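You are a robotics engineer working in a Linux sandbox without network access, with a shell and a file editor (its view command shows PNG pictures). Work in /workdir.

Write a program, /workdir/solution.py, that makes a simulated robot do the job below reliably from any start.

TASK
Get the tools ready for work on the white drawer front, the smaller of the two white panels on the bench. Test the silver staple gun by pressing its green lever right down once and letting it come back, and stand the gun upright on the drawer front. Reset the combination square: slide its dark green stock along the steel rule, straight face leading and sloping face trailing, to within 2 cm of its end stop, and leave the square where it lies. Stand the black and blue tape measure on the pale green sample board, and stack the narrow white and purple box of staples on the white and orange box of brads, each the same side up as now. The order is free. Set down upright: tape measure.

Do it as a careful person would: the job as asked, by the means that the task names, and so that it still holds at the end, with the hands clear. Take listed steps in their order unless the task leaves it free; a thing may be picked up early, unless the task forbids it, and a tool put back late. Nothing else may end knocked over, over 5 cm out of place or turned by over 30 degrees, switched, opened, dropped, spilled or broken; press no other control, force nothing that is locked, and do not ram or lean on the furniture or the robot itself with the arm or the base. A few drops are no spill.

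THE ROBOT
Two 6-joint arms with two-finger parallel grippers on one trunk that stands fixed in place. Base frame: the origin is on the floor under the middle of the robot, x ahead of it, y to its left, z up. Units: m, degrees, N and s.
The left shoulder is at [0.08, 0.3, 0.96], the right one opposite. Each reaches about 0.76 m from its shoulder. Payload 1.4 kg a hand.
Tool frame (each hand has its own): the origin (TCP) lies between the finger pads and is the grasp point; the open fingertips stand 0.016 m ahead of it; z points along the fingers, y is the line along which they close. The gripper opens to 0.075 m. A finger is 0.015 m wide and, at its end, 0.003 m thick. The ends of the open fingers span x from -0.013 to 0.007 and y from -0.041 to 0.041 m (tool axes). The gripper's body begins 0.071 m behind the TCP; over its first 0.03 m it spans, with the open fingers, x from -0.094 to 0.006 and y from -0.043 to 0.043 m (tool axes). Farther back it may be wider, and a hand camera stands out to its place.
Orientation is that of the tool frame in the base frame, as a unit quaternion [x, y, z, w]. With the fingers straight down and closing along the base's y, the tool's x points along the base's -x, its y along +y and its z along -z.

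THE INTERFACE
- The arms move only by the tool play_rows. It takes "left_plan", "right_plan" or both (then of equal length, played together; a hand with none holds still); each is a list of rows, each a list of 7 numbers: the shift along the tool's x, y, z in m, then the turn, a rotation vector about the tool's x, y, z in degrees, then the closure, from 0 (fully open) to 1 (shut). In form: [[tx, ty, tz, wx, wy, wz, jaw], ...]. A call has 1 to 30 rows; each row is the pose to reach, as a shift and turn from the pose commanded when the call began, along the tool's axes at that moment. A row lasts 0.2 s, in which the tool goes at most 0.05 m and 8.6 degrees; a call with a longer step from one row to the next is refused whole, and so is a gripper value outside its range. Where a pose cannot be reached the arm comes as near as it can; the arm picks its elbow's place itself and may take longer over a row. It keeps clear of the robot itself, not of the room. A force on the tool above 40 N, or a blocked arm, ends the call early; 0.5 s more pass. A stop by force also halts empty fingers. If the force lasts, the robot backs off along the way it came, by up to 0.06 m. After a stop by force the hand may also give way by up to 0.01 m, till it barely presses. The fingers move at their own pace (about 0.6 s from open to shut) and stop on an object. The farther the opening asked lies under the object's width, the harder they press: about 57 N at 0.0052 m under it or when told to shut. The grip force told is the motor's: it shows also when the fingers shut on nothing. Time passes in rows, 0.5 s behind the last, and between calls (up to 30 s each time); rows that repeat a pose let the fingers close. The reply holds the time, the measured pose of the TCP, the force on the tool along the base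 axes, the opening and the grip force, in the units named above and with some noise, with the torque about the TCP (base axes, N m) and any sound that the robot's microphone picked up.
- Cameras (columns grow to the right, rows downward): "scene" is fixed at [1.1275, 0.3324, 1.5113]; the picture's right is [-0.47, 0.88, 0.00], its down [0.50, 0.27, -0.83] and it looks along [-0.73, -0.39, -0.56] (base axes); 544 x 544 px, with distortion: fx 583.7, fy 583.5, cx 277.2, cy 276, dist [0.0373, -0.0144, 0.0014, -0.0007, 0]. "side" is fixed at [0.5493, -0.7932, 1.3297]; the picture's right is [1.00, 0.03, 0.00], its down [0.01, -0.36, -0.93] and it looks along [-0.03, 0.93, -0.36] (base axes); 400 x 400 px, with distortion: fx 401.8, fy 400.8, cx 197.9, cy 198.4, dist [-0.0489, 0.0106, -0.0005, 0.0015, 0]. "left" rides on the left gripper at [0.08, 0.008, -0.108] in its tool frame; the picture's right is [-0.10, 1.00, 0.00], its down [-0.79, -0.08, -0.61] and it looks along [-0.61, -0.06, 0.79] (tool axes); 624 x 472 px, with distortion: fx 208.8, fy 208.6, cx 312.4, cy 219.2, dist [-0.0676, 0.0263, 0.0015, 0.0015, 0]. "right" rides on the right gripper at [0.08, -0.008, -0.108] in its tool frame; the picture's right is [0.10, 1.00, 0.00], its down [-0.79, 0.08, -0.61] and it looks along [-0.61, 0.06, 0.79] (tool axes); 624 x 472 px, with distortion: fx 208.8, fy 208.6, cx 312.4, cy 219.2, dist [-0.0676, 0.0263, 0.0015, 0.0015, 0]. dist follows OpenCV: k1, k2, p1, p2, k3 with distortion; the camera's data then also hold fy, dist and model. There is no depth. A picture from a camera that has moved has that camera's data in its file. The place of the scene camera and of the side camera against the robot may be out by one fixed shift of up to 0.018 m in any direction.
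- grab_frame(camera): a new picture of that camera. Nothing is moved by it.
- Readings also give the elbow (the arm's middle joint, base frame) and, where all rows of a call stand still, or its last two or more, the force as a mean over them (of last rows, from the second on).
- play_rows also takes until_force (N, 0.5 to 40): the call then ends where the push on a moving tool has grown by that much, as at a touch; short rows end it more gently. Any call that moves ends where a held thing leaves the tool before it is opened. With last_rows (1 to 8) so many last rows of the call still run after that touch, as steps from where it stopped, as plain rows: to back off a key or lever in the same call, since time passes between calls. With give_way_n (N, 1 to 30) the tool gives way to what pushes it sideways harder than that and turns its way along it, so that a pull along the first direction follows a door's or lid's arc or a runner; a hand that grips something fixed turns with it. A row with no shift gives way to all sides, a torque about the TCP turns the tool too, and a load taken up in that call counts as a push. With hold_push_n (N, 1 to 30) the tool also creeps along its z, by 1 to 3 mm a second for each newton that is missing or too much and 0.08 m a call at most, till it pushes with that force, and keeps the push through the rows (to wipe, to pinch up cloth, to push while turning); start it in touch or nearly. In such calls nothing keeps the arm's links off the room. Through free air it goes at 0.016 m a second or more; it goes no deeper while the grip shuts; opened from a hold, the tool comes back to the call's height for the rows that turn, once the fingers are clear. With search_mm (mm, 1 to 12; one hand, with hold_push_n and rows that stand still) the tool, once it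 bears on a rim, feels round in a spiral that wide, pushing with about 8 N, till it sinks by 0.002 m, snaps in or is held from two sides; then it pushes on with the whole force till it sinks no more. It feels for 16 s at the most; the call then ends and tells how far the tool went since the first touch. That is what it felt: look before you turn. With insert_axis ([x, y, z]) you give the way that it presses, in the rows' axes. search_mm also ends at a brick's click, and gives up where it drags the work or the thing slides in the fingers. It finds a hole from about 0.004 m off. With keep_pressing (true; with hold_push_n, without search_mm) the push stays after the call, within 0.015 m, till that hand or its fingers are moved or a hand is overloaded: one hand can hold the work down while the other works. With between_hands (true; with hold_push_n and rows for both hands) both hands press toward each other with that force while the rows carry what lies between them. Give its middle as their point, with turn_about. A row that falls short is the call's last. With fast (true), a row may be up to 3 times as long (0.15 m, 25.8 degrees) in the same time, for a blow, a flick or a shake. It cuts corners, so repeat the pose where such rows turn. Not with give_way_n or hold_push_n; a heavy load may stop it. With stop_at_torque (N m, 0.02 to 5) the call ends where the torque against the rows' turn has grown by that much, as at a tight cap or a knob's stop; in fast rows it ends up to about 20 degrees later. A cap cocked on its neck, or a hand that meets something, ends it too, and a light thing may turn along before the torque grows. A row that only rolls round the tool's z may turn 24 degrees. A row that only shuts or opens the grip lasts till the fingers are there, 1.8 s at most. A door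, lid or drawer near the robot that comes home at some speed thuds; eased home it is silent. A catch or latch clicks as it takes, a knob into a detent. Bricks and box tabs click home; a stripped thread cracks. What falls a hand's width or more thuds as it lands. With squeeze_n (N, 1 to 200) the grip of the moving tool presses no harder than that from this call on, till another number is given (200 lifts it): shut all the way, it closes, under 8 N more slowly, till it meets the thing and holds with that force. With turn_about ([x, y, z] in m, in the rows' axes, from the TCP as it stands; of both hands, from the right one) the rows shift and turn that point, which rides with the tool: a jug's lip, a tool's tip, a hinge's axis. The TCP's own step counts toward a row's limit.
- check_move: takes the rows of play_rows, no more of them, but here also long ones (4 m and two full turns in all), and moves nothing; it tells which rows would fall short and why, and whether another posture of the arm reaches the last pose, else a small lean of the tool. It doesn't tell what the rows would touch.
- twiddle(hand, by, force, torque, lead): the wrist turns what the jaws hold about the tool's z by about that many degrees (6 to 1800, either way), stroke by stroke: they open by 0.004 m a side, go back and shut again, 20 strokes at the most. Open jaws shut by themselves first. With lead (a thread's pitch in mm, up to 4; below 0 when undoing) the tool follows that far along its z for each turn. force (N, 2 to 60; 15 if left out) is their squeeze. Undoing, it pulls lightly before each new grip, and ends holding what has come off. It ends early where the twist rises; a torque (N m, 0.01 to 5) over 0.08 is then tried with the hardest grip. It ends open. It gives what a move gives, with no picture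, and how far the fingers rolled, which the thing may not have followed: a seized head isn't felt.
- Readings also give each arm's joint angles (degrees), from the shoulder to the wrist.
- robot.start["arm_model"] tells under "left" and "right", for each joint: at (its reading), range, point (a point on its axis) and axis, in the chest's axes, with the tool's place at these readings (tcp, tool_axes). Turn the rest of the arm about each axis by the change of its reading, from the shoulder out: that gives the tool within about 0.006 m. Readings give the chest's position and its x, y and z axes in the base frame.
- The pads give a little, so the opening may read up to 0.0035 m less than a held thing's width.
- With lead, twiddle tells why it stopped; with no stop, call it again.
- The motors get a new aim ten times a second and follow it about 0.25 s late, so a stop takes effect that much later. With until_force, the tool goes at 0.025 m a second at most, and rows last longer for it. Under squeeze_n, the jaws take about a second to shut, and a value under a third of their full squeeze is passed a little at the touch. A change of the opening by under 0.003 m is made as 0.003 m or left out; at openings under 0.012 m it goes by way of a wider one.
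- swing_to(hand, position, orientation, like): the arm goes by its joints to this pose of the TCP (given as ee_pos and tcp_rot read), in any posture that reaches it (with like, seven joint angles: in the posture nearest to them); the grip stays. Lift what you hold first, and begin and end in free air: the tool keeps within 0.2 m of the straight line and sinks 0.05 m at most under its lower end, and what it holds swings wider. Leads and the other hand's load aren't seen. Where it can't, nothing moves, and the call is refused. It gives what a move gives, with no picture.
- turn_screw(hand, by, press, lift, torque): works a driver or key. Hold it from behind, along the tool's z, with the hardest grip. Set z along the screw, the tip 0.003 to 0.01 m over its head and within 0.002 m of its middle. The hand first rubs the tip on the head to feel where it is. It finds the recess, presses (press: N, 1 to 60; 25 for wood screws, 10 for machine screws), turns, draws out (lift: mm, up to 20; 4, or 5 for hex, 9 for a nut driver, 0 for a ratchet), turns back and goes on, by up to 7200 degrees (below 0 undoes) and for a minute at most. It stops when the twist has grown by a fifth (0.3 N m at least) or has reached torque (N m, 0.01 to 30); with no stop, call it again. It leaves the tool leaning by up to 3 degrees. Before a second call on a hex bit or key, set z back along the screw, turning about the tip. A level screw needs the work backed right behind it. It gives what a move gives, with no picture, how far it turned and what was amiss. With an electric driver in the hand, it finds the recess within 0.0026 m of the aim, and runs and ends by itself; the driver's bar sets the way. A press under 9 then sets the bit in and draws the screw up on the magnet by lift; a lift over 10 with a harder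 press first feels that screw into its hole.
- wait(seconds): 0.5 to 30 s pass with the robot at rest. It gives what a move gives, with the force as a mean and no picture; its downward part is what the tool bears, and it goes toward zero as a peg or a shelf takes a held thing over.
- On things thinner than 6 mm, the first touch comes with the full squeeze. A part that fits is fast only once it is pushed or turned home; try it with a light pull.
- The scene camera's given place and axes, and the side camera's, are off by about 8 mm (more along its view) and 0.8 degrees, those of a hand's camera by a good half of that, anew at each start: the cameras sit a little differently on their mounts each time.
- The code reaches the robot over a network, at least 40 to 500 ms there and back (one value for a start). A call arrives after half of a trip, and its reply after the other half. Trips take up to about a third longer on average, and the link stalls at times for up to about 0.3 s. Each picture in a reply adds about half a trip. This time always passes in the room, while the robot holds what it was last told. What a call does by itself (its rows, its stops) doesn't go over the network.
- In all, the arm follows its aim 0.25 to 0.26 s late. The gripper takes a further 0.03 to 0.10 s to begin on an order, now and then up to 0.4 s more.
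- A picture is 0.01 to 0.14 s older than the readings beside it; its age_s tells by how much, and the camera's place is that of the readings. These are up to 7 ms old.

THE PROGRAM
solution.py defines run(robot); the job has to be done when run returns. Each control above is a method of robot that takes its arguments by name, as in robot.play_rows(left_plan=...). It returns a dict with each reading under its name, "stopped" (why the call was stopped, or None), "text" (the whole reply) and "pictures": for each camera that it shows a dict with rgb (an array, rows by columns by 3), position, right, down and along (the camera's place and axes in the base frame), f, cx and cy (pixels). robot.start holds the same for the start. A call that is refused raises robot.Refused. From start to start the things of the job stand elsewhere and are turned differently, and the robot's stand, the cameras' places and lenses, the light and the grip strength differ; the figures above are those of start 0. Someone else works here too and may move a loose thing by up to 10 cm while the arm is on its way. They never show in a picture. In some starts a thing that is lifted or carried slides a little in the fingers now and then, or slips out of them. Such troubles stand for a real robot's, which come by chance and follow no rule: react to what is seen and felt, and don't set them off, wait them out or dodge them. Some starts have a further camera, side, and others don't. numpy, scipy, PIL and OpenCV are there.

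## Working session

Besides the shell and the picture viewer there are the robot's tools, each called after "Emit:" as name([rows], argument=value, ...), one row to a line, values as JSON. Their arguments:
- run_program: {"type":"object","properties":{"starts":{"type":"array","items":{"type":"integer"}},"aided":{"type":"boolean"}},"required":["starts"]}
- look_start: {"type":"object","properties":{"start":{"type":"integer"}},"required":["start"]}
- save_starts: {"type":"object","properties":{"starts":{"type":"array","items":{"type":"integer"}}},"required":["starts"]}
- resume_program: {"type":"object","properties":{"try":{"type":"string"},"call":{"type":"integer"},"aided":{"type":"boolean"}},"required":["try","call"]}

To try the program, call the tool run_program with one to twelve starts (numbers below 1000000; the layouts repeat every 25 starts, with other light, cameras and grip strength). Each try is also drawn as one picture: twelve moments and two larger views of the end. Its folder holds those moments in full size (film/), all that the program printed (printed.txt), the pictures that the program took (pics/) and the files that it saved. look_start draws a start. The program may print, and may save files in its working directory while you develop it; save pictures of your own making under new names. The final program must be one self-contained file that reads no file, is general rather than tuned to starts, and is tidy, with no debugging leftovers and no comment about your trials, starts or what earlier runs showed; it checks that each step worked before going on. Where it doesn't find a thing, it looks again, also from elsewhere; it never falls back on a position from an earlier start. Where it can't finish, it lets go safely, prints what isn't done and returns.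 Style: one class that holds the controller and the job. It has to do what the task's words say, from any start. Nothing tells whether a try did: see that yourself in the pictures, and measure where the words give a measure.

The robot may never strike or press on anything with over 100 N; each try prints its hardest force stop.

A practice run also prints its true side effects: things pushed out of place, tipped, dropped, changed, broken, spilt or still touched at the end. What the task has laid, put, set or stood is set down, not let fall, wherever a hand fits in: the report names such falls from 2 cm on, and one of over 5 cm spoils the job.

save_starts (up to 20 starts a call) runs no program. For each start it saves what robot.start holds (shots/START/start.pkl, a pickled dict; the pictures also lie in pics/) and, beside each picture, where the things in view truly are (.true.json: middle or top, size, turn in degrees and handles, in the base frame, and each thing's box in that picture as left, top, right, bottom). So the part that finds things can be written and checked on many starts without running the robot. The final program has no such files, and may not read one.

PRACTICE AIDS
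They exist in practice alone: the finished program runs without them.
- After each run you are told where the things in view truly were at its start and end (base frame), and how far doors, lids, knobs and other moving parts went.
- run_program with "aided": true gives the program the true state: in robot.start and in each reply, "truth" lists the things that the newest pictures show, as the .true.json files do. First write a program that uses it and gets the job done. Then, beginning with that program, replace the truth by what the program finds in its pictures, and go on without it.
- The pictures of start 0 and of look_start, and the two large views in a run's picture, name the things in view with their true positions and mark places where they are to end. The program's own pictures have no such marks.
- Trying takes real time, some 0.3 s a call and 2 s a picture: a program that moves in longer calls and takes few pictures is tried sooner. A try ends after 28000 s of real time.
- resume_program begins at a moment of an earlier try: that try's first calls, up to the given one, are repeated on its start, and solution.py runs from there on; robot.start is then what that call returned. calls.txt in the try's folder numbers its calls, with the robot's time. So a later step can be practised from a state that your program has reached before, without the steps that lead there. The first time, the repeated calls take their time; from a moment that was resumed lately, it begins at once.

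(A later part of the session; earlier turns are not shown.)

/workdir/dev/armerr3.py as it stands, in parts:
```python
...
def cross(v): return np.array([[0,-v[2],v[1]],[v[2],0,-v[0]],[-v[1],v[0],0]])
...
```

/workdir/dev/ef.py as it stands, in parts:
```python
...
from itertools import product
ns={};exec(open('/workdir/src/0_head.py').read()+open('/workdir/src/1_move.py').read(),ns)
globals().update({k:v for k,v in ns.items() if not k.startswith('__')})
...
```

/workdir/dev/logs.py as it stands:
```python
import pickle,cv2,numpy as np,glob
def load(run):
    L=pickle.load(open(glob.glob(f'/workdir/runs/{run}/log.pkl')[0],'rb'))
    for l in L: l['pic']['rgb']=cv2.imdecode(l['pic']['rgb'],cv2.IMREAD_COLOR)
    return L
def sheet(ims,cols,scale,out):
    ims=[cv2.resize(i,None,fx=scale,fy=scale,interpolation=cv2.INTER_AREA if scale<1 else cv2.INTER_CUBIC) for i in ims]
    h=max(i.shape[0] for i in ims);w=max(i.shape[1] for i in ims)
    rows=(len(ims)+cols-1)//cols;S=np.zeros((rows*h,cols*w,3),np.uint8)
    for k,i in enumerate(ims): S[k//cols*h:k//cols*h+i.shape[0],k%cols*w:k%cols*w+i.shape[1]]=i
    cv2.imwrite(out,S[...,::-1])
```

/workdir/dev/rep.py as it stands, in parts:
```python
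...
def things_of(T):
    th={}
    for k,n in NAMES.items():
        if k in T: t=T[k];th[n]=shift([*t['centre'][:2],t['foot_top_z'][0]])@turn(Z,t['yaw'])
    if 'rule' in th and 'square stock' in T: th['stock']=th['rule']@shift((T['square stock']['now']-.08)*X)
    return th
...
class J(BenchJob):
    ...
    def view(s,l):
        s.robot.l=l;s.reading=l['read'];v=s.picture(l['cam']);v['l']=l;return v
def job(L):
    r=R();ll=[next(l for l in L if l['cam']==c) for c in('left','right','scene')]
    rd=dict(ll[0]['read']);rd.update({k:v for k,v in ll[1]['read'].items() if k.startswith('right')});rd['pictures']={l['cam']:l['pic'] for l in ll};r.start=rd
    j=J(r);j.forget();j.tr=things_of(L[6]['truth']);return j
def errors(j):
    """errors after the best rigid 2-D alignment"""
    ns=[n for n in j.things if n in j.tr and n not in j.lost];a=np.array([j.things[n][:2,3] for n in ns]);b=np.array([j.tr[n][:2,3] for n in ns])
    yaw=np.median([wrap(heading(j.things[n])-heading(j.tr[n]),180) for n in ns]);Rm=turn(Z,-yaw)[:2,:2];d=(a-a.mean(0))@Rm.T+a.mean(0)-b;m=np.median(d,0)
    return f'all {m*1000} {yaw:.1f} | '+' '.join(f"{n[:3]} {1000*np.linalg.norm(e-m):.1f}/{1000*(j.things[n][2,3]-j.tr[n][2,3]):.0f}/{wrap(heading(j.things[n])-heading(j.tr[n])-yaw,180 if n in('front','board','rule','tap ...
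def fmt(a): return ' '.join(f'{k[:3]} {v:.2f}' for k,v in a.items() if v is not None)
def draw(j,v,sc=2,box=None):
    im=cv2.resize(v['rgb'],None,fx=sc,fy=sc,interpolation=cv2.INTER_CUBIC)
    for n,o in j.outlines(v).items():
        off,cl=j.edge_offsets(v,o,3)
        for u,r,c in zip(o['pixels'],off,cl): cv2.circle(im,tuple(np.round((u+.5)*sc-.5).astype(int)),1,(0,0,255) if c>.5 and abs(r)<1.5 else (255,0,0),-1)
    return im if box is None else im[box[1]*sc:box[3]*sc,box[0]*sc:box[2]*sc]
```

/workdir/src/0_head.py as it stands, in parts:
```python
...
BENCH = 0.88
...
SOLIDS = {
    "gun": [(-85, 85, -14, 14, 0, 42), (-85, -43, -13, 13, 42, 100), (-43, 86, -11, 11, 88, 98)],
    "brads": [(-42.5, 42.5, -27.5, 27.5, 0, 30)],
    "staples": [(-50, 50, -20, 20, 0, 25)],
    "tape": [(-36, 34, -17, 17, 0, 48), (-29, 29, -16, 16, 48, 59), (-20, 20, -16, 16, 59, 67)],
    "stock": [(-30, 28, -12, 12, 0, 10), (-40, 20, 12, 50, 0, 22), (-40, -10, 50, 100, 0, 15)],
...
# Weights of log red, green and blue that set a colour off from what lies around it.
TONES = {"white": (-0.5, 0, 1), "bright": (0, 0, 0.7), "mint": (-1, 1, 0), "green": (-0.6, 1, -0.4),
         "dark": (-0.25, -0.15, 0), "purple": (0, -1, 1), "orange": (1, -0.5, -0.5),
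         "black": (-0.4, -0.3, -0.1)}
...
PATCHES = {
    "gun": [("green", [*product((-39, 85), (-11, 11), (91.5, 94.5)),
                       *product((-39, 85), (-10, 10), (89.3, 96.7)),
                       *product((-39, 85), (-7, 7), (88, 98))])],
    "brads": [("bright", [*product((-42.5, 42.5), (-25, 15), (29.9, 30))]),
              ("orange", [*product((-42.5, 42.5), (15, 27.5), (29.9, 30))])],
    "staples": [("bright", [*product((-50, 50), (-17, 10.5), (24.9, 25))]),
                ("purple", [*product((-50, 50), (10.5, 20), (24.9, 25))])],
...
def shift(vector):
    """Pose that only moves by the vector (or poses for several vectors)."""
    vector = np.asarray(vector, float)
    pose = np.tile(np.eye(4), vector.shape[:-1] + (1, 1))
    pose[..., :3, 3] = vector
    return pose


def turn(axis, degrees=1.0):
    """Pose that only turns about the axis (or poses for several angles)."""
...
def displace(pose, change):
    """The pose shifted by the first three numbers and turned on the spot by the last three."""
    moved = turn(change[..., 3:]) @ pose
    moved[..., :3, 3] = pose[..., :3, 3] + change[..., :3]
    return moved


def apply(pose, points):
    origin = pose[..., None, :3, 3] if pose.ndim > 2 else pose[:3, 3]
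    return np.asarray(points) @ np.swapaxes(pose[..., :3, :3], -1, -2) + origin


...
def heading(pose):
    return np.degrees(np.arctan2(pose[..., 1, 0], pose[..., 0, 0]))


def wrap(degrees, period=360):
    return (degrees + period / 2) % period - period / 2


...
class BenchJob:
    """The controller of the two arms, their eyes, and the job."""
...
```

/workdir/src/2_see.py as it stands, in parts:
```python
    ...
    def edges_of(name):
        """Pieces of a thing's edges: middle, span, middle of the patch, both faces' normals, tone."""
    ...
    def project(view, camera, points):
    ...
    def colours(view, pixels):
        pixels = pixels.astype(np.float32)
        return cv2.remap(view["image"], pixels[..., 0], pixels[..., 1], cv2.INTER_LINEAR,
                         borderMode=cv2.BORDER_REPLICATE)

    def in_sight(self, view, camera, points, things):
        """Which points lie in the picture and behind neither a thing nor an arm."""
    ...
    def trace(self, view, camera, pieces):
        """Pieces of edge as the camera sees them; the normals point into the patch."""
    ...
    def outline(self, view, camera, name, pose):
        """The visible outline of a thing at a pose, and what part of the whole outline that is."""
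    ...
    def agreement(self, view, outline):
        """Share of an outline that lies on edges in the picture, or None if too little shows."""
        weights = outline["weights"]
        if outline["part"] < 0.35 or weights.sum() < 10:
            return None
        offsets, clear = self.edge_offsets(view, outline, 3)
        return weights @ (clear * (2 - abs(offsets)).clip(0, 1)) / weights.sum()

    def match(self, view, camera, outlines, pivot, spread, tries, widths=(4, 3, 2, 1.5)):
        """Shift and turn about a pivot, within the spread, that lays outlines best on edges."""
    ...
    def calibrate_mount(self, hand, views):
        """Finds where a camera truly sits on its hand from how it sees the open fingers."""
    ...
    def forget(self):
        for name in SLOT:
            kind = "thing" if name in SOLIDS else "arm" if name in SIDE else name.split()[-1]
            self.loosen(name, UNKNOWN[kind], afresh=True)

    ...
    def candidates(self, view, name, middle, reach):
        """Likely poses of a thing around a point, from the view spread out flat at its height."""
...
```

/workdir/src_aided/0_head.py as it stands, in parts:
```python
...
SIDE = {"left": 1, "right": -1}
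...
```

```bash
cd /workdir/dev; cat > t_survey.py <<'E'
from rep import *
import os
def survey(L,verbose=False):
    j=job(L);j.verbose=verbose;V=[j.view(l) for l in L[:6]]
    for h in SIDE: j.calibrate_mount(h,[v for v in V if v['camera']==h])
    V=[V[i] for i in(4,3,5,1,0,2)]
    for rnd in range(2):
        if rnd: j.forget()
        for v in V:
            t=time.time();a=j.see(v,True)
            if verbose: print(' ',v['camera'],v['l']['tag'],fmt(a),'%.1fs'%(time.time()-t));print('    ',errors(j))
    return j,V
if __name__=='__main__':
  runs=sys.argv[1:] or sorted(r for r in os.listdir('../runs') if r[:3] in('015','016'))
  for run in runs:
    t=time.time();j,V=survey(load(run),len(runs)==1);print(run,errors(j),'%.0fs'%(time.time()-t))
    if len(runs)==1: sheet([draw(j,v,2,(110,0,510,240)) for v in V],2,1,'/workdir/view/a.png')
E
python t_survey.py 016_start1
```

```text
      search gun 0.00 -> 1.00 (array([  5.4, -43.7, -10. ]), -178)
      search brads 0.00 -> 0.67 (array([ 232.5, -229.6,    0.9]), -172)
      search staples 0.00 -> 0.70 (array([-12.7,  -4.6,   1.2]), 1)
      search tape 0.00 -> 0.71 (array([-13.4,  -6.7,   7.9]), -4)
      search stock 0.00 -> 0.75 (array([-14.2,  -0.9,  -1.6]), 3)
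      search front 0.00 -> 0.83 (array([-23.1,   9. ,   0.7]), 179)
      search board 0.00 -> 0.70 (array([-3.7,  2. , -1. ]), 2)
      search rule 0.00 -> 0.55 (array([-9.9,  1. , -1.8]), -180)
  right survey1 gun 0.99 bra 0.72 sta 0.70 tap 0.75 sto 0.93 fro 0.89 boa 0.69 3.0s
     all [-5.4  2.2] 2.1 | gun 48.7/-0/-179.7 bra 335.0/-0/-178.1 sta 1.6/0/-0.4 tap 1.8/0/-4.9 sto 0.1/-0/0.0 fro 2.7/-0/-0.1 boa 1.3/0/0.0 lost {'rule'}
      search rule 0.00 -> 0.53 (array([-119.3,   15. ,    3.5]), -180)
  right survey0 gun 0.98 bra 0.53 sta 0.57 tap 0.69 sto 0.94 fro 0.84 boa 0.67 0.5s
     all [-4.4  3.6] 0.9 | gun 48.0/-0/-179.8 bra 335.1/-0/-177.9 sta 1.3/0/-0.4 tap 1.6/0/-3.4 sto 0.2/-0/-0.2 fro 2.1/-0/0.1 boa 0.1/0/0.0 lost {'rule'}
      search rule 0.00 -> 0.63 (array([-4.1,  4.1, -1.5]), 0)
  right survey2 gun 0.92 sta 0.60 tap 0.72 sto 0.89 fro 0.89 boa 0.79 rul 0.84 0.5s
     all [-5.   3.5] 0.8 | gun 47.6/-0/-179.8 bra 335.7/-0/-177.9 sta 0.7/0/-0.3 tap 1.3/0/-3.3 sto 0.7/-0/-0.3 fro 1.3/0/0.1 boa 0.3/0/0.1 rul 0.1/-0/-0.1 lost 
      search brads 0.36 -> 0.63 (array([-5.7, 11.5,  7.5]), 2)
  left survey1 gun 0.87 bra 0.67 sta 0.70 tap 0.60 sto 0.93 fro 0.92 boa 0.68 rul 0.87 0.6s
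     all [-5.2  2.2] 0.7 | gun 47.8/-0/-179.8 bra 1.5/0/0.6 sta 0.4/0/-0.3 tap 1.0/0/-3.0 sto 1.1/0/-0.4 fro 1.5/0/-0.0 boa 0.4/0/0.1 rul 0.2/-0/0.0 lost 
  left survey0 gun 0.88 bra 0.63 sta 0.64 tap 0.71 sto 0.93 fro 0.96 boa 0.74 rul 0.85 0.1s
     all [-7.2  3.1] 0.7 | gun 47.7/-0/-179.9 bra 1.4/0/0.5 sta 0.7/-0/-0.4 tap 0.8/0/-2.4 sto 1.1/0/-0.2 fro 1.9/-0/-0.0 boa 0.3/0/0.0 rul 0.5/-0/0.1 lost 
  left survey2 gun 1.00 bra 0.67 sta 0.74 tap 0.74 sto 0.92 fro 0.98 boa 0.63 rul 0.89 0.2s
     all [-7.3  3. ] 0.7 | gun 47.7/-0/-179.9 bra 1.6/0/0.4 sta 0.8/-0/-0.4 tap 0.8/0/-2.1 sto 1.1/0/-0.0 fro 2.1/-0/-0.1 boa 0.2/0/0.0 rul 1.0/-0/0.1 lost 
  right survey1 gun 0.98 bra 0.51 sta 0.65 tap 0.90 sto 0.90 fro 0.89 boa 0.70 rul 0.83 0.3s
     all [-7.6  3.8] 0.2 | gun 50.8/-0/-179.8 bra 2.0/0/-0.0 sta 0.9/0/-0.3 tap 1.4/-0/0.4 sto 0.0/-0/-0.5 fro 4.1/-0/-0.3 boa 0.7/0/0.1 rul 0.3/0/0.0 lost 
  right survey0 gun 0.94 bra 0.69 sta 0.56 tap 0.75 sto 0.94 fro 0.89 boa 0.67 rul 0.72 0.1s
     all [-7.3  5.5] 0.0 | gun 49.8/-0/-179.9 bra 1.2/0/-0.0 sta 0.5/0/-0.2 tap 0.9/-0/0.5 sto 0.1/-0/-0.5 fro 4.1/-0/-0.2 boa 0.9/0/0.1 rul 0.1/0/0.0 lost 
  right survey2 gun 0.92 sta 0.60 tap 0.56 sto 0.89 fro 0.90 boa 0.79 rul 0.84 0.1s
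     all [-7.2  4.9] 0.5 | gun 48.8/-0/-179.8 bra 1.2/0/-0.1 sta 0.5/0/-0.1 tap 0.6/-0/0.4 sto 0.1/0/-0.5 fro 2.5/-0/0.0 boa 0.7/0/0.1 rul 0.1/0/-0.0 lost 
  left survey1 gun 0.89 bra 0.67 sta 0.71 tap 0.77 sto 0.95 fro 0.92 boa 0.68 rul 0.87 0.2s
     all [-7.4  4.6] 0.7 | gun 48.6/-0/-179.8 bra 1.2/0/-0.1 sta 0.5/0/-0.2 tap 0.4/0/0.4 sto 0.2/0/-0.5 fro 2.8/-0/-0.0 boa 0.6/0/0.1 rul 0.1/0/0.0 lost 
  left survey0 gun 0.90 bra 0.66 sta 0.64 tap 0.66 sto 0.93 fro 0.96 boa 0.73 rul 0.86 0.1s
     all [-7.9  4.6] 0.7 | gun 48.5/-0/-179.8 bra 1.3/0/-0.1 sta 0.6/0/-0.2 tap 0.2/0/0.4 sto 0.4/0/-0.3 fro 2.9/-0/-0.0 boa 0.5/0/0.0 rul 0.3/0/0.1 lost 
  left survey2 gun 1.00 bra 0.68 sta 0.74 tap 0.65 sto 0.91 fro 0.99 boa 0.63 rul 0.89 0.1s
     all [-7.9  4.5] 0.7 | gun 48.3/-0/-179.9 bra 1.2/0/-0.1 sta 0.7/0/-0.3 tap 0.1/0/0.3 sto 0.7/0/-0.1 fro 2.7/-0/-0.1 boa 0.3/0/0.1 rul 0.8/-0/0.2 lost 
016_start1 all [-7.9  4.5] 0.7 | gun 48.3/-0/-179.9 bra 1.2/0/-0.1 sta 0.7/0/-0.3 tap 0.1/0/0.3 sto 0.7/0/-0.1 fro 2.7/-0/-0.1 boa 0.3/0/0.1 rul 0.8/-0/0.2 lost  6s
```

View /workdir/view/a.png

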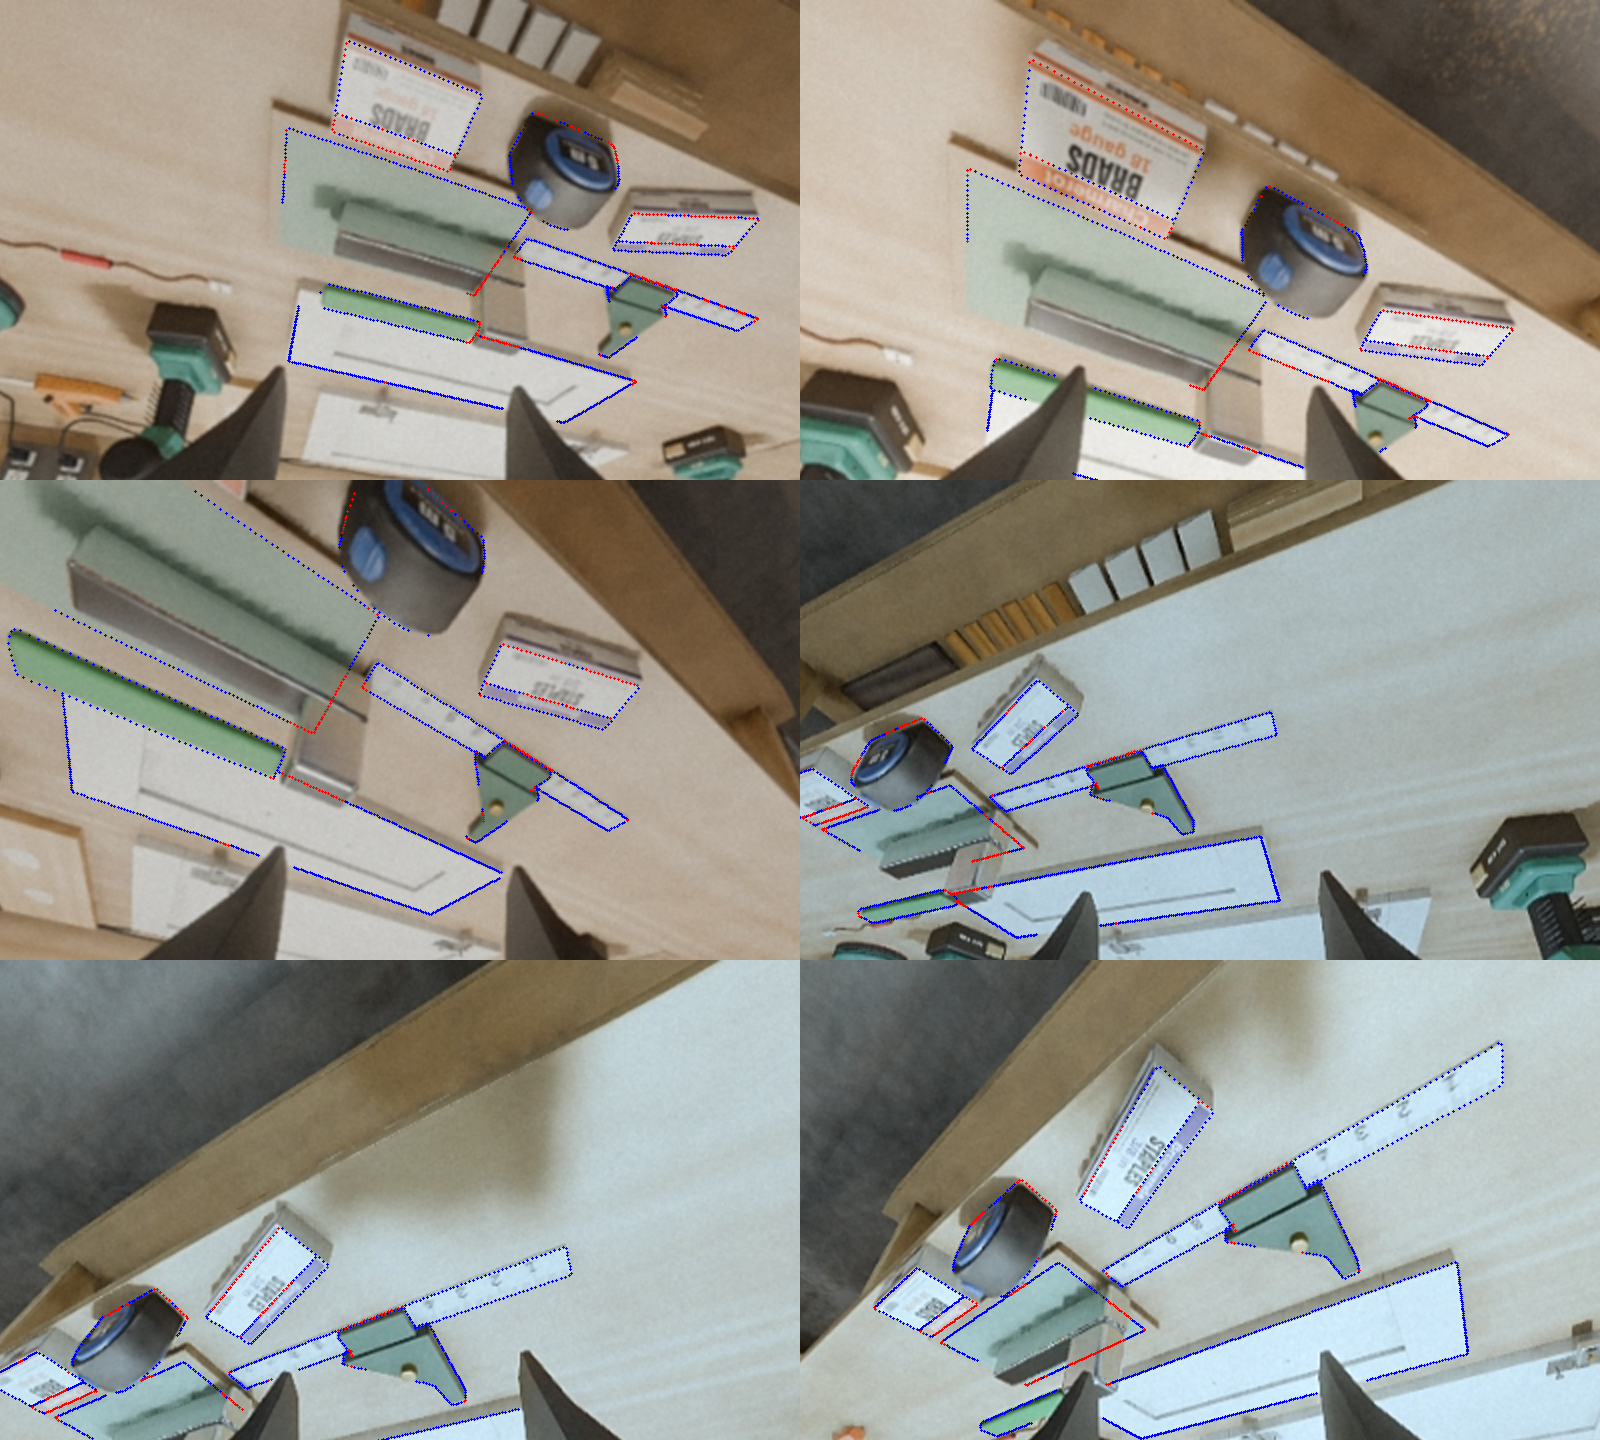

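```bash
cd /workdir/dev; cat > t_rect.py <<'E'
from rep import *
F=pickle.load(open('fits.pkl','rb'));ims=[]
print(list(F['016_start1'][0].keys()))
for name,z,(a,b),tags in(('staples',.025,(.065,.035),('stack_boxes:staples','survey2')),('brads',.03,(.065,.04),('test_gun:gun','survey0')),('gun',.1,(.11,.04),('test_gun:gun','survey2'))):
  for tag in tags:
    for run in list(F)[:8]:
        L=load(run);i=next(i for i,l in enumerate(L) if l['tag']==tag and (l['cam']==('left' if name=='staples' else 'right') or ':' in tag));l=L[i];f=F[run][i] if F[run][i]['tag']==tag else next(f for f in F[run] if f['tag']==tag and f['name']==l['cam'])
        pose=things_of(l['truth'])[name];g=np.stack(np.meshgrid(np.linspace(-a,a,220),np.linspace(b,-b,int(220*b/a)),[z]),-1)[:,:,0]
        u=BenchJob.project(l['pic'],f['cam'],apply(pose,g)).astype(np.float32);ims.append(cv2.remap(l['pic']['rgb'],u[...,0],u[...,1],cv2.INTER_CUBIC))
sheet(ims,8,1,'/workdir/view/a.png')
E
python t_rect.py
```

```text
['cam', 'things', 'ok', 'n', 'cov', 'E', 'own', 'u', 'nrm', 'res', 'st', 'w', 'i', 'run', 'tag', 'name', 'given', 'read', 'held']Traceback (most recent call last):
  File "/workdir/dev/t_rect.py", line 7, in <module>
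    L=load(run);i=next(i for i,l in enumerate(L) if l['tag']==tag and (l['cam']==('left' if name=='staples' else 'right') or ':' in tag));l=L[i];f=F[run][i] if F[run][i]['tag']==tag else next(f for f in F[run] if f['tag']==tag and f['name']==l['cam'])
                  ~~~~^^^^^^^^^^^^^^^^^^^^^^^^^^^^^^^^^^^^^^^^^^^^^^^^^^^^^^^^^^^^^^^^^^^^^^^^^^^^^^^^^^^^^^^^^^^^^^^^^^^^^^^^^^^^^^^^^^^
StopIteration
```

View /workdir/view/a.png

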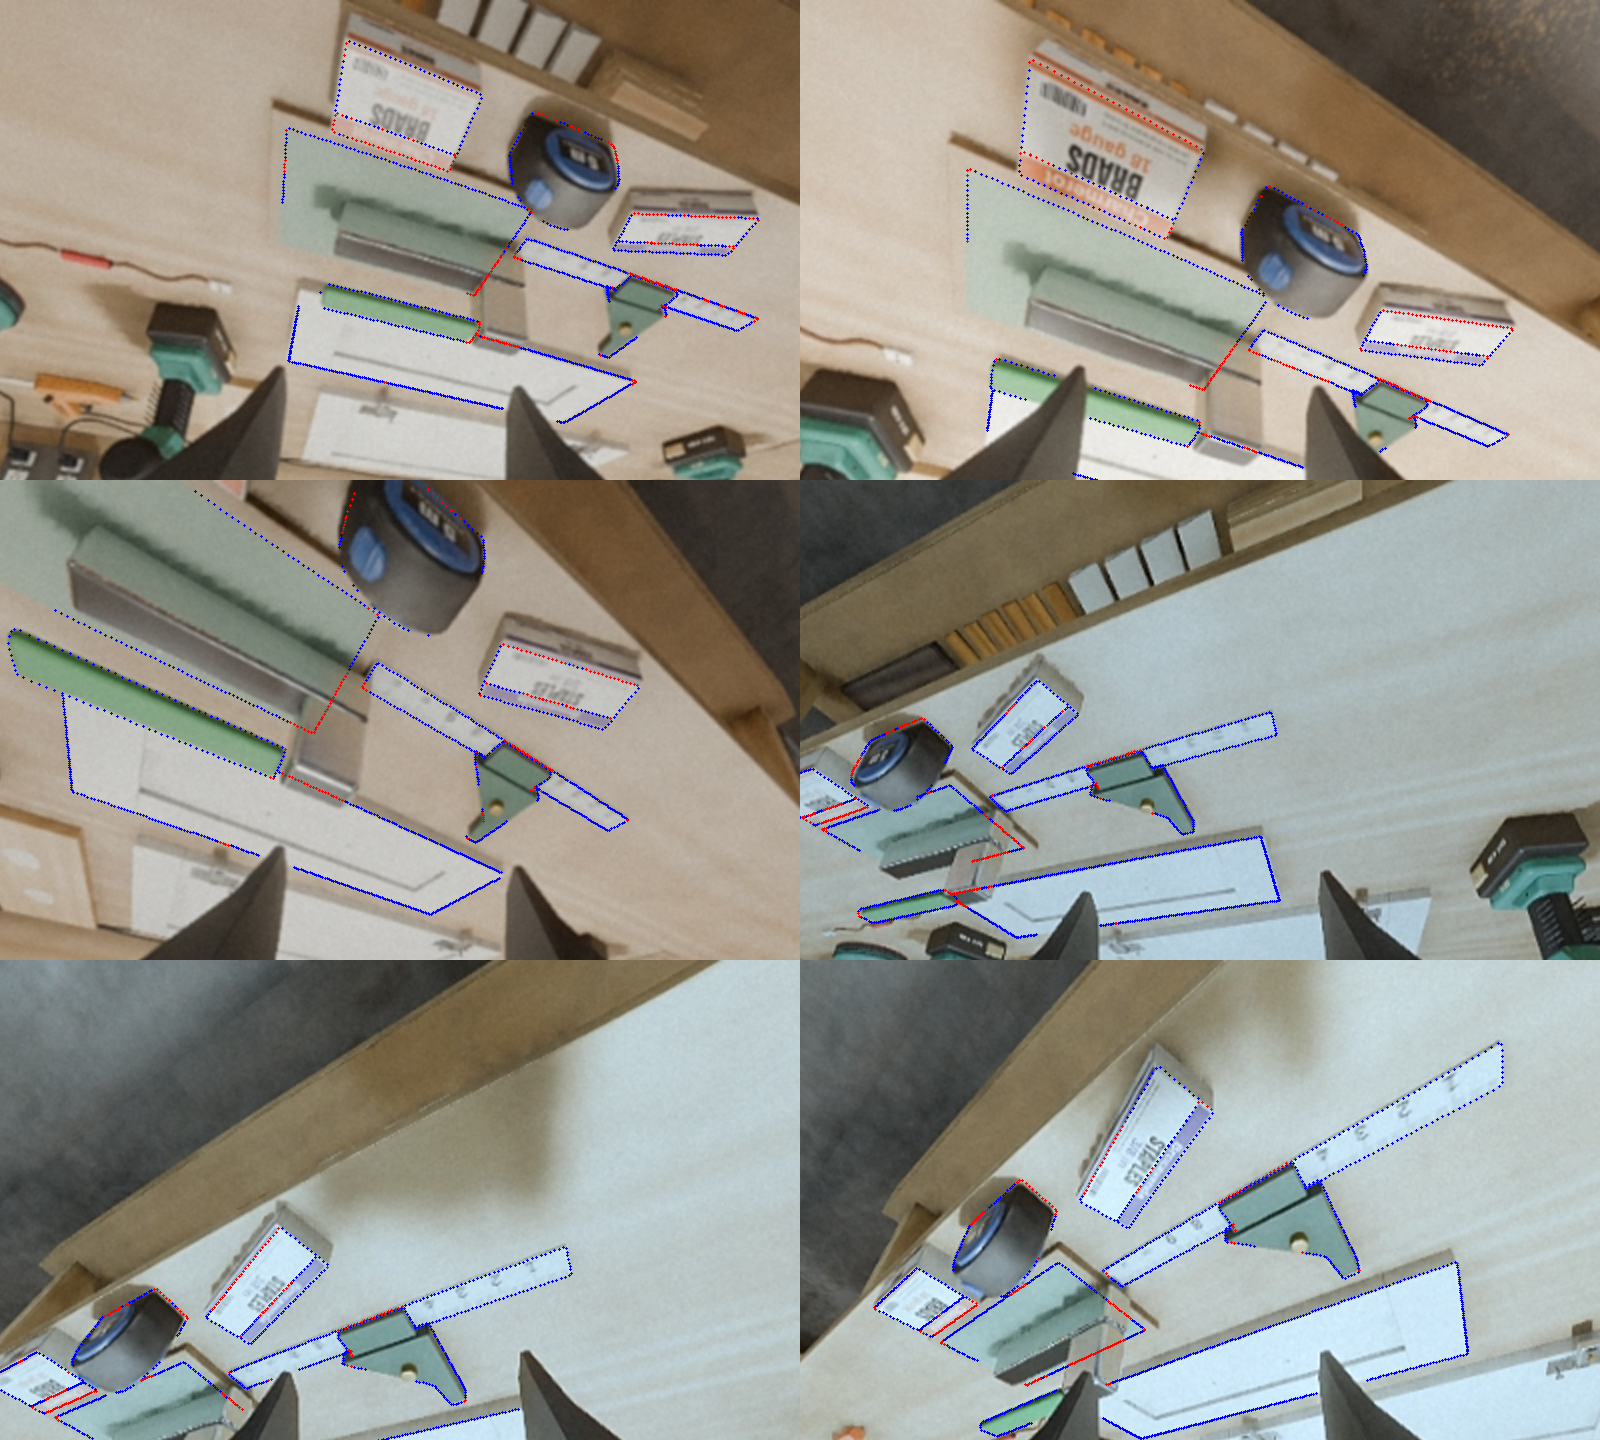

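```bash
cd /workdir/dev; cat > t_rect.py <<'E'
from rep import *
F=pickle.load(open('fits.pkl','rb'));ims=[];LL={r:load(r) for r in F}
for name,z,(a,b),tags in(('staples',.025,(.065,.035),('stack_boxes:staples','survey2')),('brads',.03,(.065,.04),('test_gun:gun','survey0')),('gun',.1,(.11,.04),('test_gun:gun','survey2'))):
  for tag in tags:
    n=0
    for run in F:
        fs=[f for f in F[run] if f['tag']==tag and (f['name']==('left' if name=='staples' else 'right') or ':' in tag)]
        if not fs or n==8: continue
        f=fs[0];l=LL[run][f['i']];n+=1
        pose=things_of(l['truth'])[name];g=np.stack(np.meshgrid(np.linspace(-a,a,220),np.linspace(b,-b,int(220*b/a)),[z]),-1)[:,:,0]
        u=BenchJob.project(l['pic'],f['cam'],apply(pose,g)).astype(np.float32);ims.append(cv2.remap(l['pic']['rgb'],u[...,0],u[...,1],cv2.INTER_CUBIC))
sheet(ims,8,1,'/workdir/view/b.png')
E
python t_rect.py
```

```text
(no output)
```

View /workdir/view/b.png

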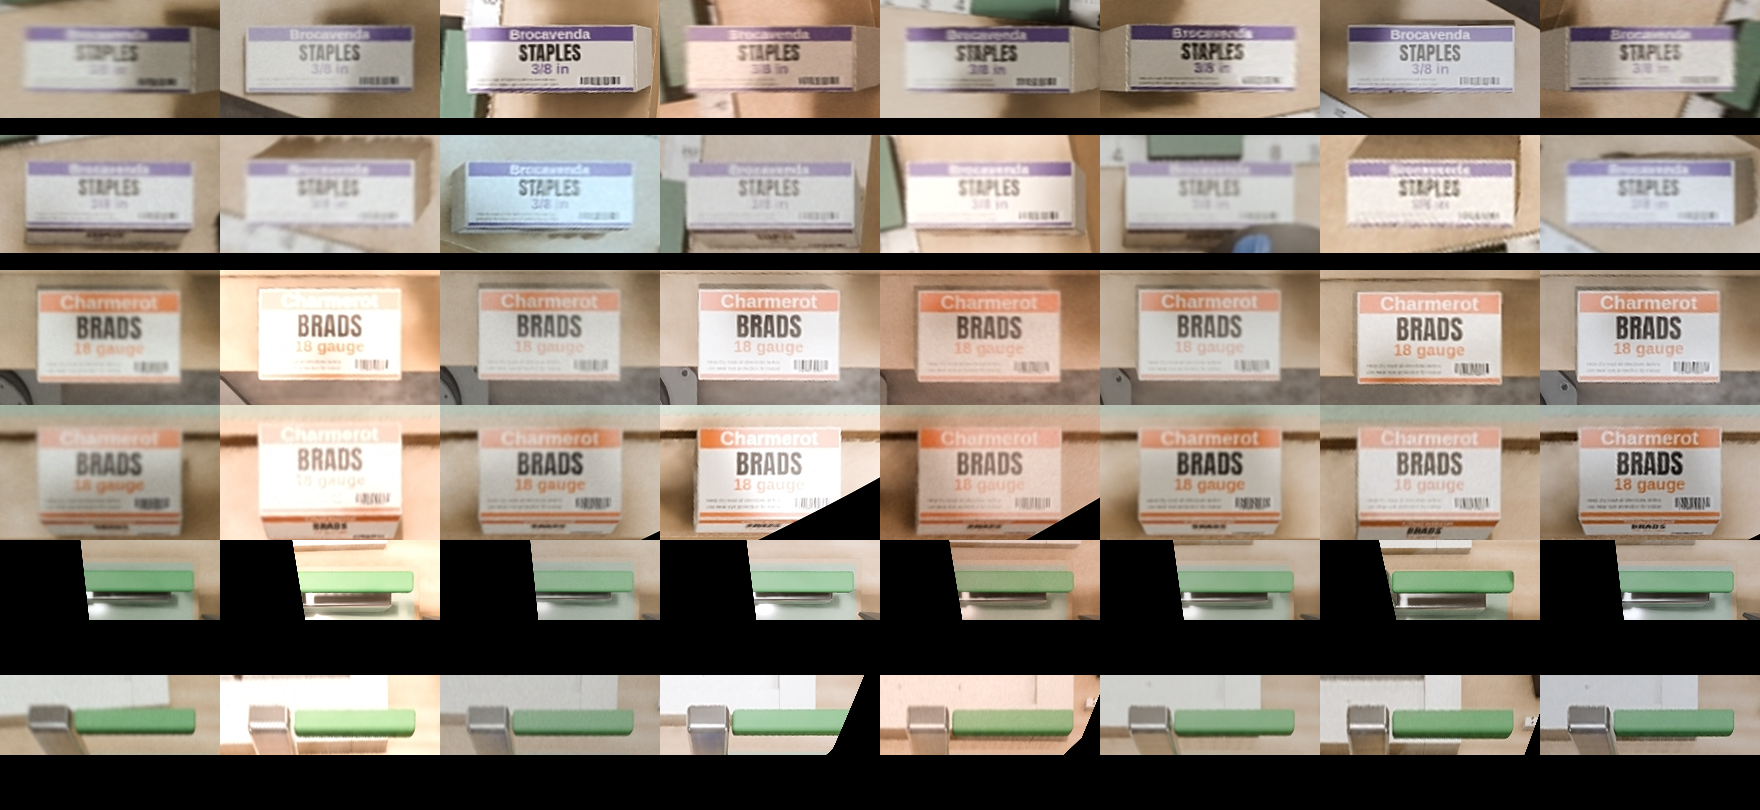

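```bash
cd /workdir/dev; cat > t_tone.py <<'E'
from rep import *
F=pickle.load(open('fits.pkl','rb'))
C={'staples':[(25,(50,-20),(50,10)),(25,(-50,10),(-50,-20)),(25,(-50,-20),(50,-20)),(25,(-50,-17.5),(50,-17.5)),(25,(50,20),(-50,20)),(25,(50,10.5),(-50,10.5)),(25,(-50,10.5),(50,10.5)),(25,(50,10.5),(50,20))],
'brads':[(30,(42.5,-25),(42.5,15)),(30,(-42.5,15),(-42.5,-25)),(30,(-42.5,-27.5),(42.5,-27.5)),(30,(-42.5,-24.5),(42.5,-24.5)),(30,(42.5,27.5),(-42.5,27.5)),(30,(42.5,15),(-42.5,15)),(30,(-42.5,15),(42.5,15)),(30,(42.5,15),(42.5,27.5))],
'gun':[(100,(-85,13),(-85,-13)),(100,(-43,13),(-85,13)),(100,(-85,-13),(-43,-13))]}
T=np.array([t for t in product((-1,-.5,0,.5,1),repeat=3) if max(map(abs,t))==1]);T=T/np.linalg.norm(T,axis=1)[:,None]
D={}
for run in F:
    L=load(run);j=job(L)
    for f in F[run]:
        if f['ok']<.62 or f['n']<170 or f['name']=='scene' or any(f['held'].values()): continue
        v=j.view(L[f['i']]);j.things=f['things'];cam=f['cam']
        for n in C:
            if n not in j.things: continue
            for k,(z,a,b) in enumerate(C[n]):
                a,b=np.r_[a,z]/1000,np.r_[b,z]/1000;P=np.linspace(a,b,14)[1:-1];inw=np.cross(Z,b-a);pose=j.things[n]
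                pc=np.stack([apply(pose,P),np.tile(pose[:3,:3]@(b-a)/12,(12,1)),apply(pose,P+inw),np.zeros((12,3))],1)
                if j.in_sight(v,cam,pc[:,0],j.things).mean()<.9: continue
                o=j.trace(v,cam,pc);d=(j.colours(v,o['pixels'][None]+o['normals'])-j.colours(v,o['pixels'][None]-o['normals']))[0]
                D.setdefault((n,k),[]).append(np.median(d,0))
for (n,k),d in sorted(D.items()):
    d=np.array(d);s=np.percentile(d@T.T,15,axis=0);b=s.argmax()
    print(n,C[n][k],len(d),'best',T[b],'%.3f'%s[b],'|',' '.join(f"{t} {np.percentile(d@TONES[t],15):.2f}/{np.median(d@TONES[t]):.2f}" for t in TONES if np.median(d@TONES[t])>.025))
E
python t_tone.py
```

```text
brads (30, (42.5, -25), (42.5, 15)) 124 best [0.3 0.7 0.7] 0.188 | white 0.12/0.17 bright 0.10/0.16 mint 0.04/0.05 purple 0.04/0.06
brads (30, (-42.5, 15), (-42.5, -25)) 147 best [0.4 0.4 0.8] 0.243 | white 0.14/0.21 bright 0.13/0.21 mint 0.04/0.05 purple 0.05/0.06
brads (30, (-42.5, -27.5), (42.5, -27.5)) 135 best [0.6 0.6 0.6] 0.086 | white 0.02/0.18 bright 0.04/0.22 purple -0.00/0.03
brads (30, (-42.5, -24.5), (42.5, -24.5)) 134 best [0.3 0.7 0.7] 0.058 | white 0.02/0.11 bright 0.03/0.10 mint -0.02/0.05 purple -0.00/0.03
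brads (30, (42.5, 27.5), (-42.5, 27.5)) 148 best [0.9 0.4 0. ] 0.079 | bright -0.02/0.06 orange 0.01/0.06
brads (30, (42.5, 15), (-42.5, 15)) 135 best [-0.4  0.4  0.8] 0.061 | white 0.06/0.11 bright 0.03/0.07 mint 0.05/0.07 green 0.02/0.03 purple 0.02/0.03
brads (30, (-42.5, 15), (42.5, 15)) 135 best [ 0.4 -0.4 -0.8] 0.061 | orange 0.06/0.09 black 0.00/0.04
brads (30, (42.5, 15), (42.5, 27.5)) 139 best [ 0.9 -0.4  0. ] 0.045 | white -0.04/0.08 bright -0.02/0.11 purple -0.00/0.03 orange -0.04/0.03
gun (100, (-85, 13), (-85, -13)) 98 best [-0.6 -0.6  0.6] -0.001 | dark -0.00/0.03 black -0.01/0.06
gun (100, (-43, 13), (-85, 13)) 81 best [-0.6 -0.6  0.6] 0.007 | dark -0.02/0.04 black -0.03/0.09
gun (100, (-85, -13), (-43, -13)) 89 best [-0.4  0.8 -0.4] -0.003 | white -0.17/0.03 bright -0.22/0.07
staples (25, (50, -20), (50, 10)) 141 best [0.4 0.4 0.8] 0.159 | white 0.09/0.18 bright 0.08/0.18 mint 0.02/0.04 purple 0.03/0.06
staples (25, (-50, 10), (-50, -20)) 153 best [0.3 0.7 0.7] 0.129 | white 0.06/0.16 bright 0.07/0.15 mint 0.00/0.04 purple 0.02/0.05
staples (25, (-50, -20), (50, -20)) 139 best [-0.4  0.   0.9] 0.068 | white 0.08/0.16 bright 0.03/0.14 mint 0.01/0.04 purple 0.04/0.08
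staples (25, (-50, -17.5), (50, -17.5)) 141 best [0.6 0.6 0.6] 0.227 | white 0.08/0.11 bright 0.10/0.13 mint 0.03/0.04
staples (25, (50, 20), (-50, 20)) 154 best [-0.4 -0.4  0.8] 0.081 | white 0.07/0.15 bright 0.01/0.11 purple 0.10/0.14
staples (25, (50, 10.5), (-50, 10.5)) 153 best [0.7 0.7 0.3] 0.205 | white 0.03/0.04 bright 0.06/0.08 mint 0.02/0.03 green 0.04/0.05
staples (25, (-50, 10.5), (50, 10.5)) 153 best [-0.7 -0.7 -0.3] 0.205 | dark 0.05/0.07 purple 0.05/0.07 black 0.10/0.13
staples (25, (50, 10.5), (50, 20)) 151 best [-0.4 -0.4  0.8] 0.067 | white 0.04/0.14 bright -0.02/0.11 purple 0.08/0.12
```

```bash
cd /workdir; python - <<'E'
s=open('src/0_head.py').read()
s=s.replace('''"bright": (0, 0, 0.7), "mint"''','''"bright": (-0.1, 0.2, 0.7), "mint"''')
s=s.replace('"purple": (0, -1, 1), "orange": (1, -0.5, -0.5)','"purple": (-0.4, -0.7, 0.8), "orange": (1.3, -0.5, -0.6)')
s=s.replace('''("bright", [*product((-42.5, 42.5), (-25, 15), (29.9, 30))])''','''("bright", [*product((-42.5, 42.5), (-26, 15), (29.9, 30))])''')
s=s.replace('''("bright", [*product((-50, 50), (-17, 10.5), (24.9, 25))])''','''("white", [*product((-50, 50), (-19.7, 20), (24.9, 25))])''')
open('src/0_head.py','w').write(s)
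E
cd dev; cat > t_head.py <<'E'
from rep import *
F=pickle.load(open('fits.pkl','rb'))
PATCHES['head']=[('black',[*product((-85,-43),(-13,13),(42,100))])];SOLIDS['head']=[(-85,-43,-13,13,42,100)]
E_=BenchJob.edges_of('head');del SOLIDS['head']
for run in F:
    L=load(run);j=job(L);j.edges['gun']=E_;out=[]
    for f in F[run][:6]:
        v=j.view(L[f['i']]);j.things=f['things'];j.lost=set();g=j.things['gun'];sc=[]
        for pose in (g,g@shift(.046*X)@turn(Z,180)):
            o=j.outline(v,f['cam'],'gun',pose)
            if len(o['points'])<10: sc.append(np.nan);continue
            d=(j.colours(v,o['pixels'][None]+1.5*o['normals'])-j.colours(v,o['pixels'][None]-1.5*o['normals']))[0]
            sc.append(np.minimum(abs(d).max(1),.15).mean())
        out.append(sc)
    out=np.array(out);print(run,(100*out).round().tolist(),np.nanmean(out,0).round(3).tolist())
E
python t_head.py; cat > t_false.py <<'E'
from rep import *
import os
F=pickle.load(open('fits.pkl','rb'));S={}
for run in list(F):
    L=load(run);j=job(L);j.lost=set()
    for f in F[run][:6]:
        v=j.view(L[f['i']]);j.things=dict(f['things']);j.camera_pose=lambda v:f['cam']
        for n in SOLIDS:
            tr=j.things[n];o=j.outline(v,f['cam'],n,tr);a=j.agreement(v,o);best=[0,0]
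            for pose in j.candidates(v,n,np.array([.6,0,BENCH+.004]),.5):
                o2=j.outline(v,f['cam'],n,pose)
                if o2['part']<=.4: continue
                pose=displace(pose,j.match(v,f['cam'],[o2],pose[:3,3],np.diag([.005,.005,.005,1,1,5])**2,250));o2=j.outline(v,f['cam'],n,pose);sc=(j.agreement(v,o2) or 0)*min(o2['part']/.7,1)
                c=np.array([.023,0,0]) if n=='gun' else np.zeros(3)
                k=int(np.linalg.norm((apply(pose,c)-apply(tr,c))[:2])>.02 or abs(wrap(heading(pose)-heading(tr),180 if n in('gun','tape','board','front','rule') else 360))>15);best[k]=max(best[k],sc)
            S.setdefault(n,[]).append([np.nan if a is None else a,o['part']]+best)
for n,s in S.items():
    s=np.array(s);ok=s[:,1]>.6;p=lambda x:np.nanpercentile(x,[0,10,50,90,100]).round(2).tolist()
    print(n,ok.sum(),'true',p(s[:,0]),'found',p(s[ok,2]),'false',p(s[:,3]),'wrong wins',((s[:,3]>s[:,2])&(s[:,3]>.6)).sum())
E
time python t_false.py
```

```text
015_start0 [[14.0, 6.0], [13.0, 6.0], [13.0, 6.0], [14.0, 2.0], [14.0, 5.0], [14.0, 3.0]] [0.1379999965429306, 0.04600000008940697]
015_start7 [[nan, 8.0], [12.0, 5.0], [12.0, 5.0], [12.0, 2.0], [13.0, 4.0], [13.0, 3.0]] [0.124, 0.043]
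016_start1 [[13.0, 5.0], [13.0, 6.0], [12.0, 5.0], [13.0, 3.0], [14.0, 3.0], [12.0, 3.0]] [0.12800000607967377, 0.04100000113248825]
016_start13 [[12.0, 4.0], [13.0, 6.0], [12.0, 5.0], [12.0, 2.0], [14.0, 2.0], [11.0, nan]] [0.124, 0.04]
016_start15 [[11.0, 6.0], [12.0, 6.0], [12.0, 5.0], [13.0, 4.0], [14.0, 2.0], [11.0, 4.0]] [0.12399999797344208, 0.04600000008940697]
016_start18 [[14.0, 5.0], [12.0, 7.0], [12.0, 5.0], [14.0, 2.0], [14.0, 4.0], [13.0, 3.0]] [0.13099999725818634, 0.04399999976158142]
016_start19 [[14.0, 8.0], [14.0, 7.0], [13.0, 7.0], [14.0, 4.0], [14.0, 2.0], [13.0, 4.0]] [0.13699999451637268, 0.05299999937415123]
016_start2 [[13.0, 5.0], [13.0, 7.0], [13.0, 6.0], [14.0, 2.0], [14.0, 4.0], [13.0, 3.0]] [0.13500000536441803, 0.04500000178813934]
016_start20 [[nan, 7.0], [14.0, 5.0], [13.0, 5.0], [14.0, 3.0], [14.0, 4.0], [14.0, 4.0]] [0.138, 0.047]
016_start3 [[nan, 13.0], [13.0, 7.0], [14.0, 5.0], [13.0, 5.0], [13.0, 2.0], [13.0, 5.0]] [0.133, 0.061]
016_start5 [[14.0, 5.0], [14.0, 7.0], [13.0, 6.0], [14.0, 3.0], [15.0, 4.0], [14.0, 2.0]] [0.14000000059604645, 0.04500000178813934]
016_start8 [[15.0, 6.0], [12.0, 7.0], [11.0, 5.0], [13.0, 2.0], [14.0, 4.0], [13.0, 4.0]] [0.12999999523162842, 0.04699999839067459]
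016_start9 [[14.0, 4.0], [13.0, 7.0], [12.0, 6.0], [14.0, 2.0], [15.0, 4.0], [13.0, 3.0]] [0.13600000739097595, 0.041999999433755875]
gun 70 true [0.51, 0.74, 0.94, 0.98, 0.99] found [0.0, 0.0, 0.98, 1.0, 1.0] false [0.0, 0.34, 0.58, 1.0, 1.0] wrong wins 32
brads 68 true [0.25, 0.55, 0.7, 0.86, 0.93] found [0.0, 0.0, 0.62, 0.8, 0.92] false [0.45, 0.52, 0.64, 0.7, 0.89] wrong wins 35
staples 78 true [0.6, 0.72, 0.85, 0.91, 0.94] found [0.59, 0.75, 0.84, 0.91, 0.94] false [0.35, 0.49, 0.6, 0.71, 0.76] wrong wins 0
tape 74 true [0.44, 0.65, 0.79, 0.93, 0.99] found [0.0, 0.0, 0.0, 0.77, 0.94] false [0.0, 0.18, 0.45, 0.74, 0.77] wrong wins 18
stock 37 true [0.73, 0.78, 0.84, 0.92, 0.96] found [0.0, 0.7, 0.79, 0.87, 0.9] false [0.0, 0.31, 0.48, 0.62, 0.7] wrong wins 5
front 60 true [0.9, 0.93, 0.99, 1.0, 1.0] found [0.0, 0.92, 0.98, 1.0, 1.0] false [0.0, 0.29, 0.45, 0.67, 0.77] wrong wins 1
board 45 true [0.05, 0.76, 0.95, 0.99, 1.0] found [0.0, 0.63, 0.85, 0.95, 1.0] false [0.0, 0.2, 0.44, 0.64, 0.77] wrong wins 5
rule 78 true [0.76, 0.85, 0.88, 0.96, 0.98] found [0.0, 0.0, 0.58, 0.95, 0.98] false [0.0, 0.0, 0.48, 0.6, 0.72] wrong wins 5
real	4m1.478s
user	5m3.538s
sys	0m3.797s
```

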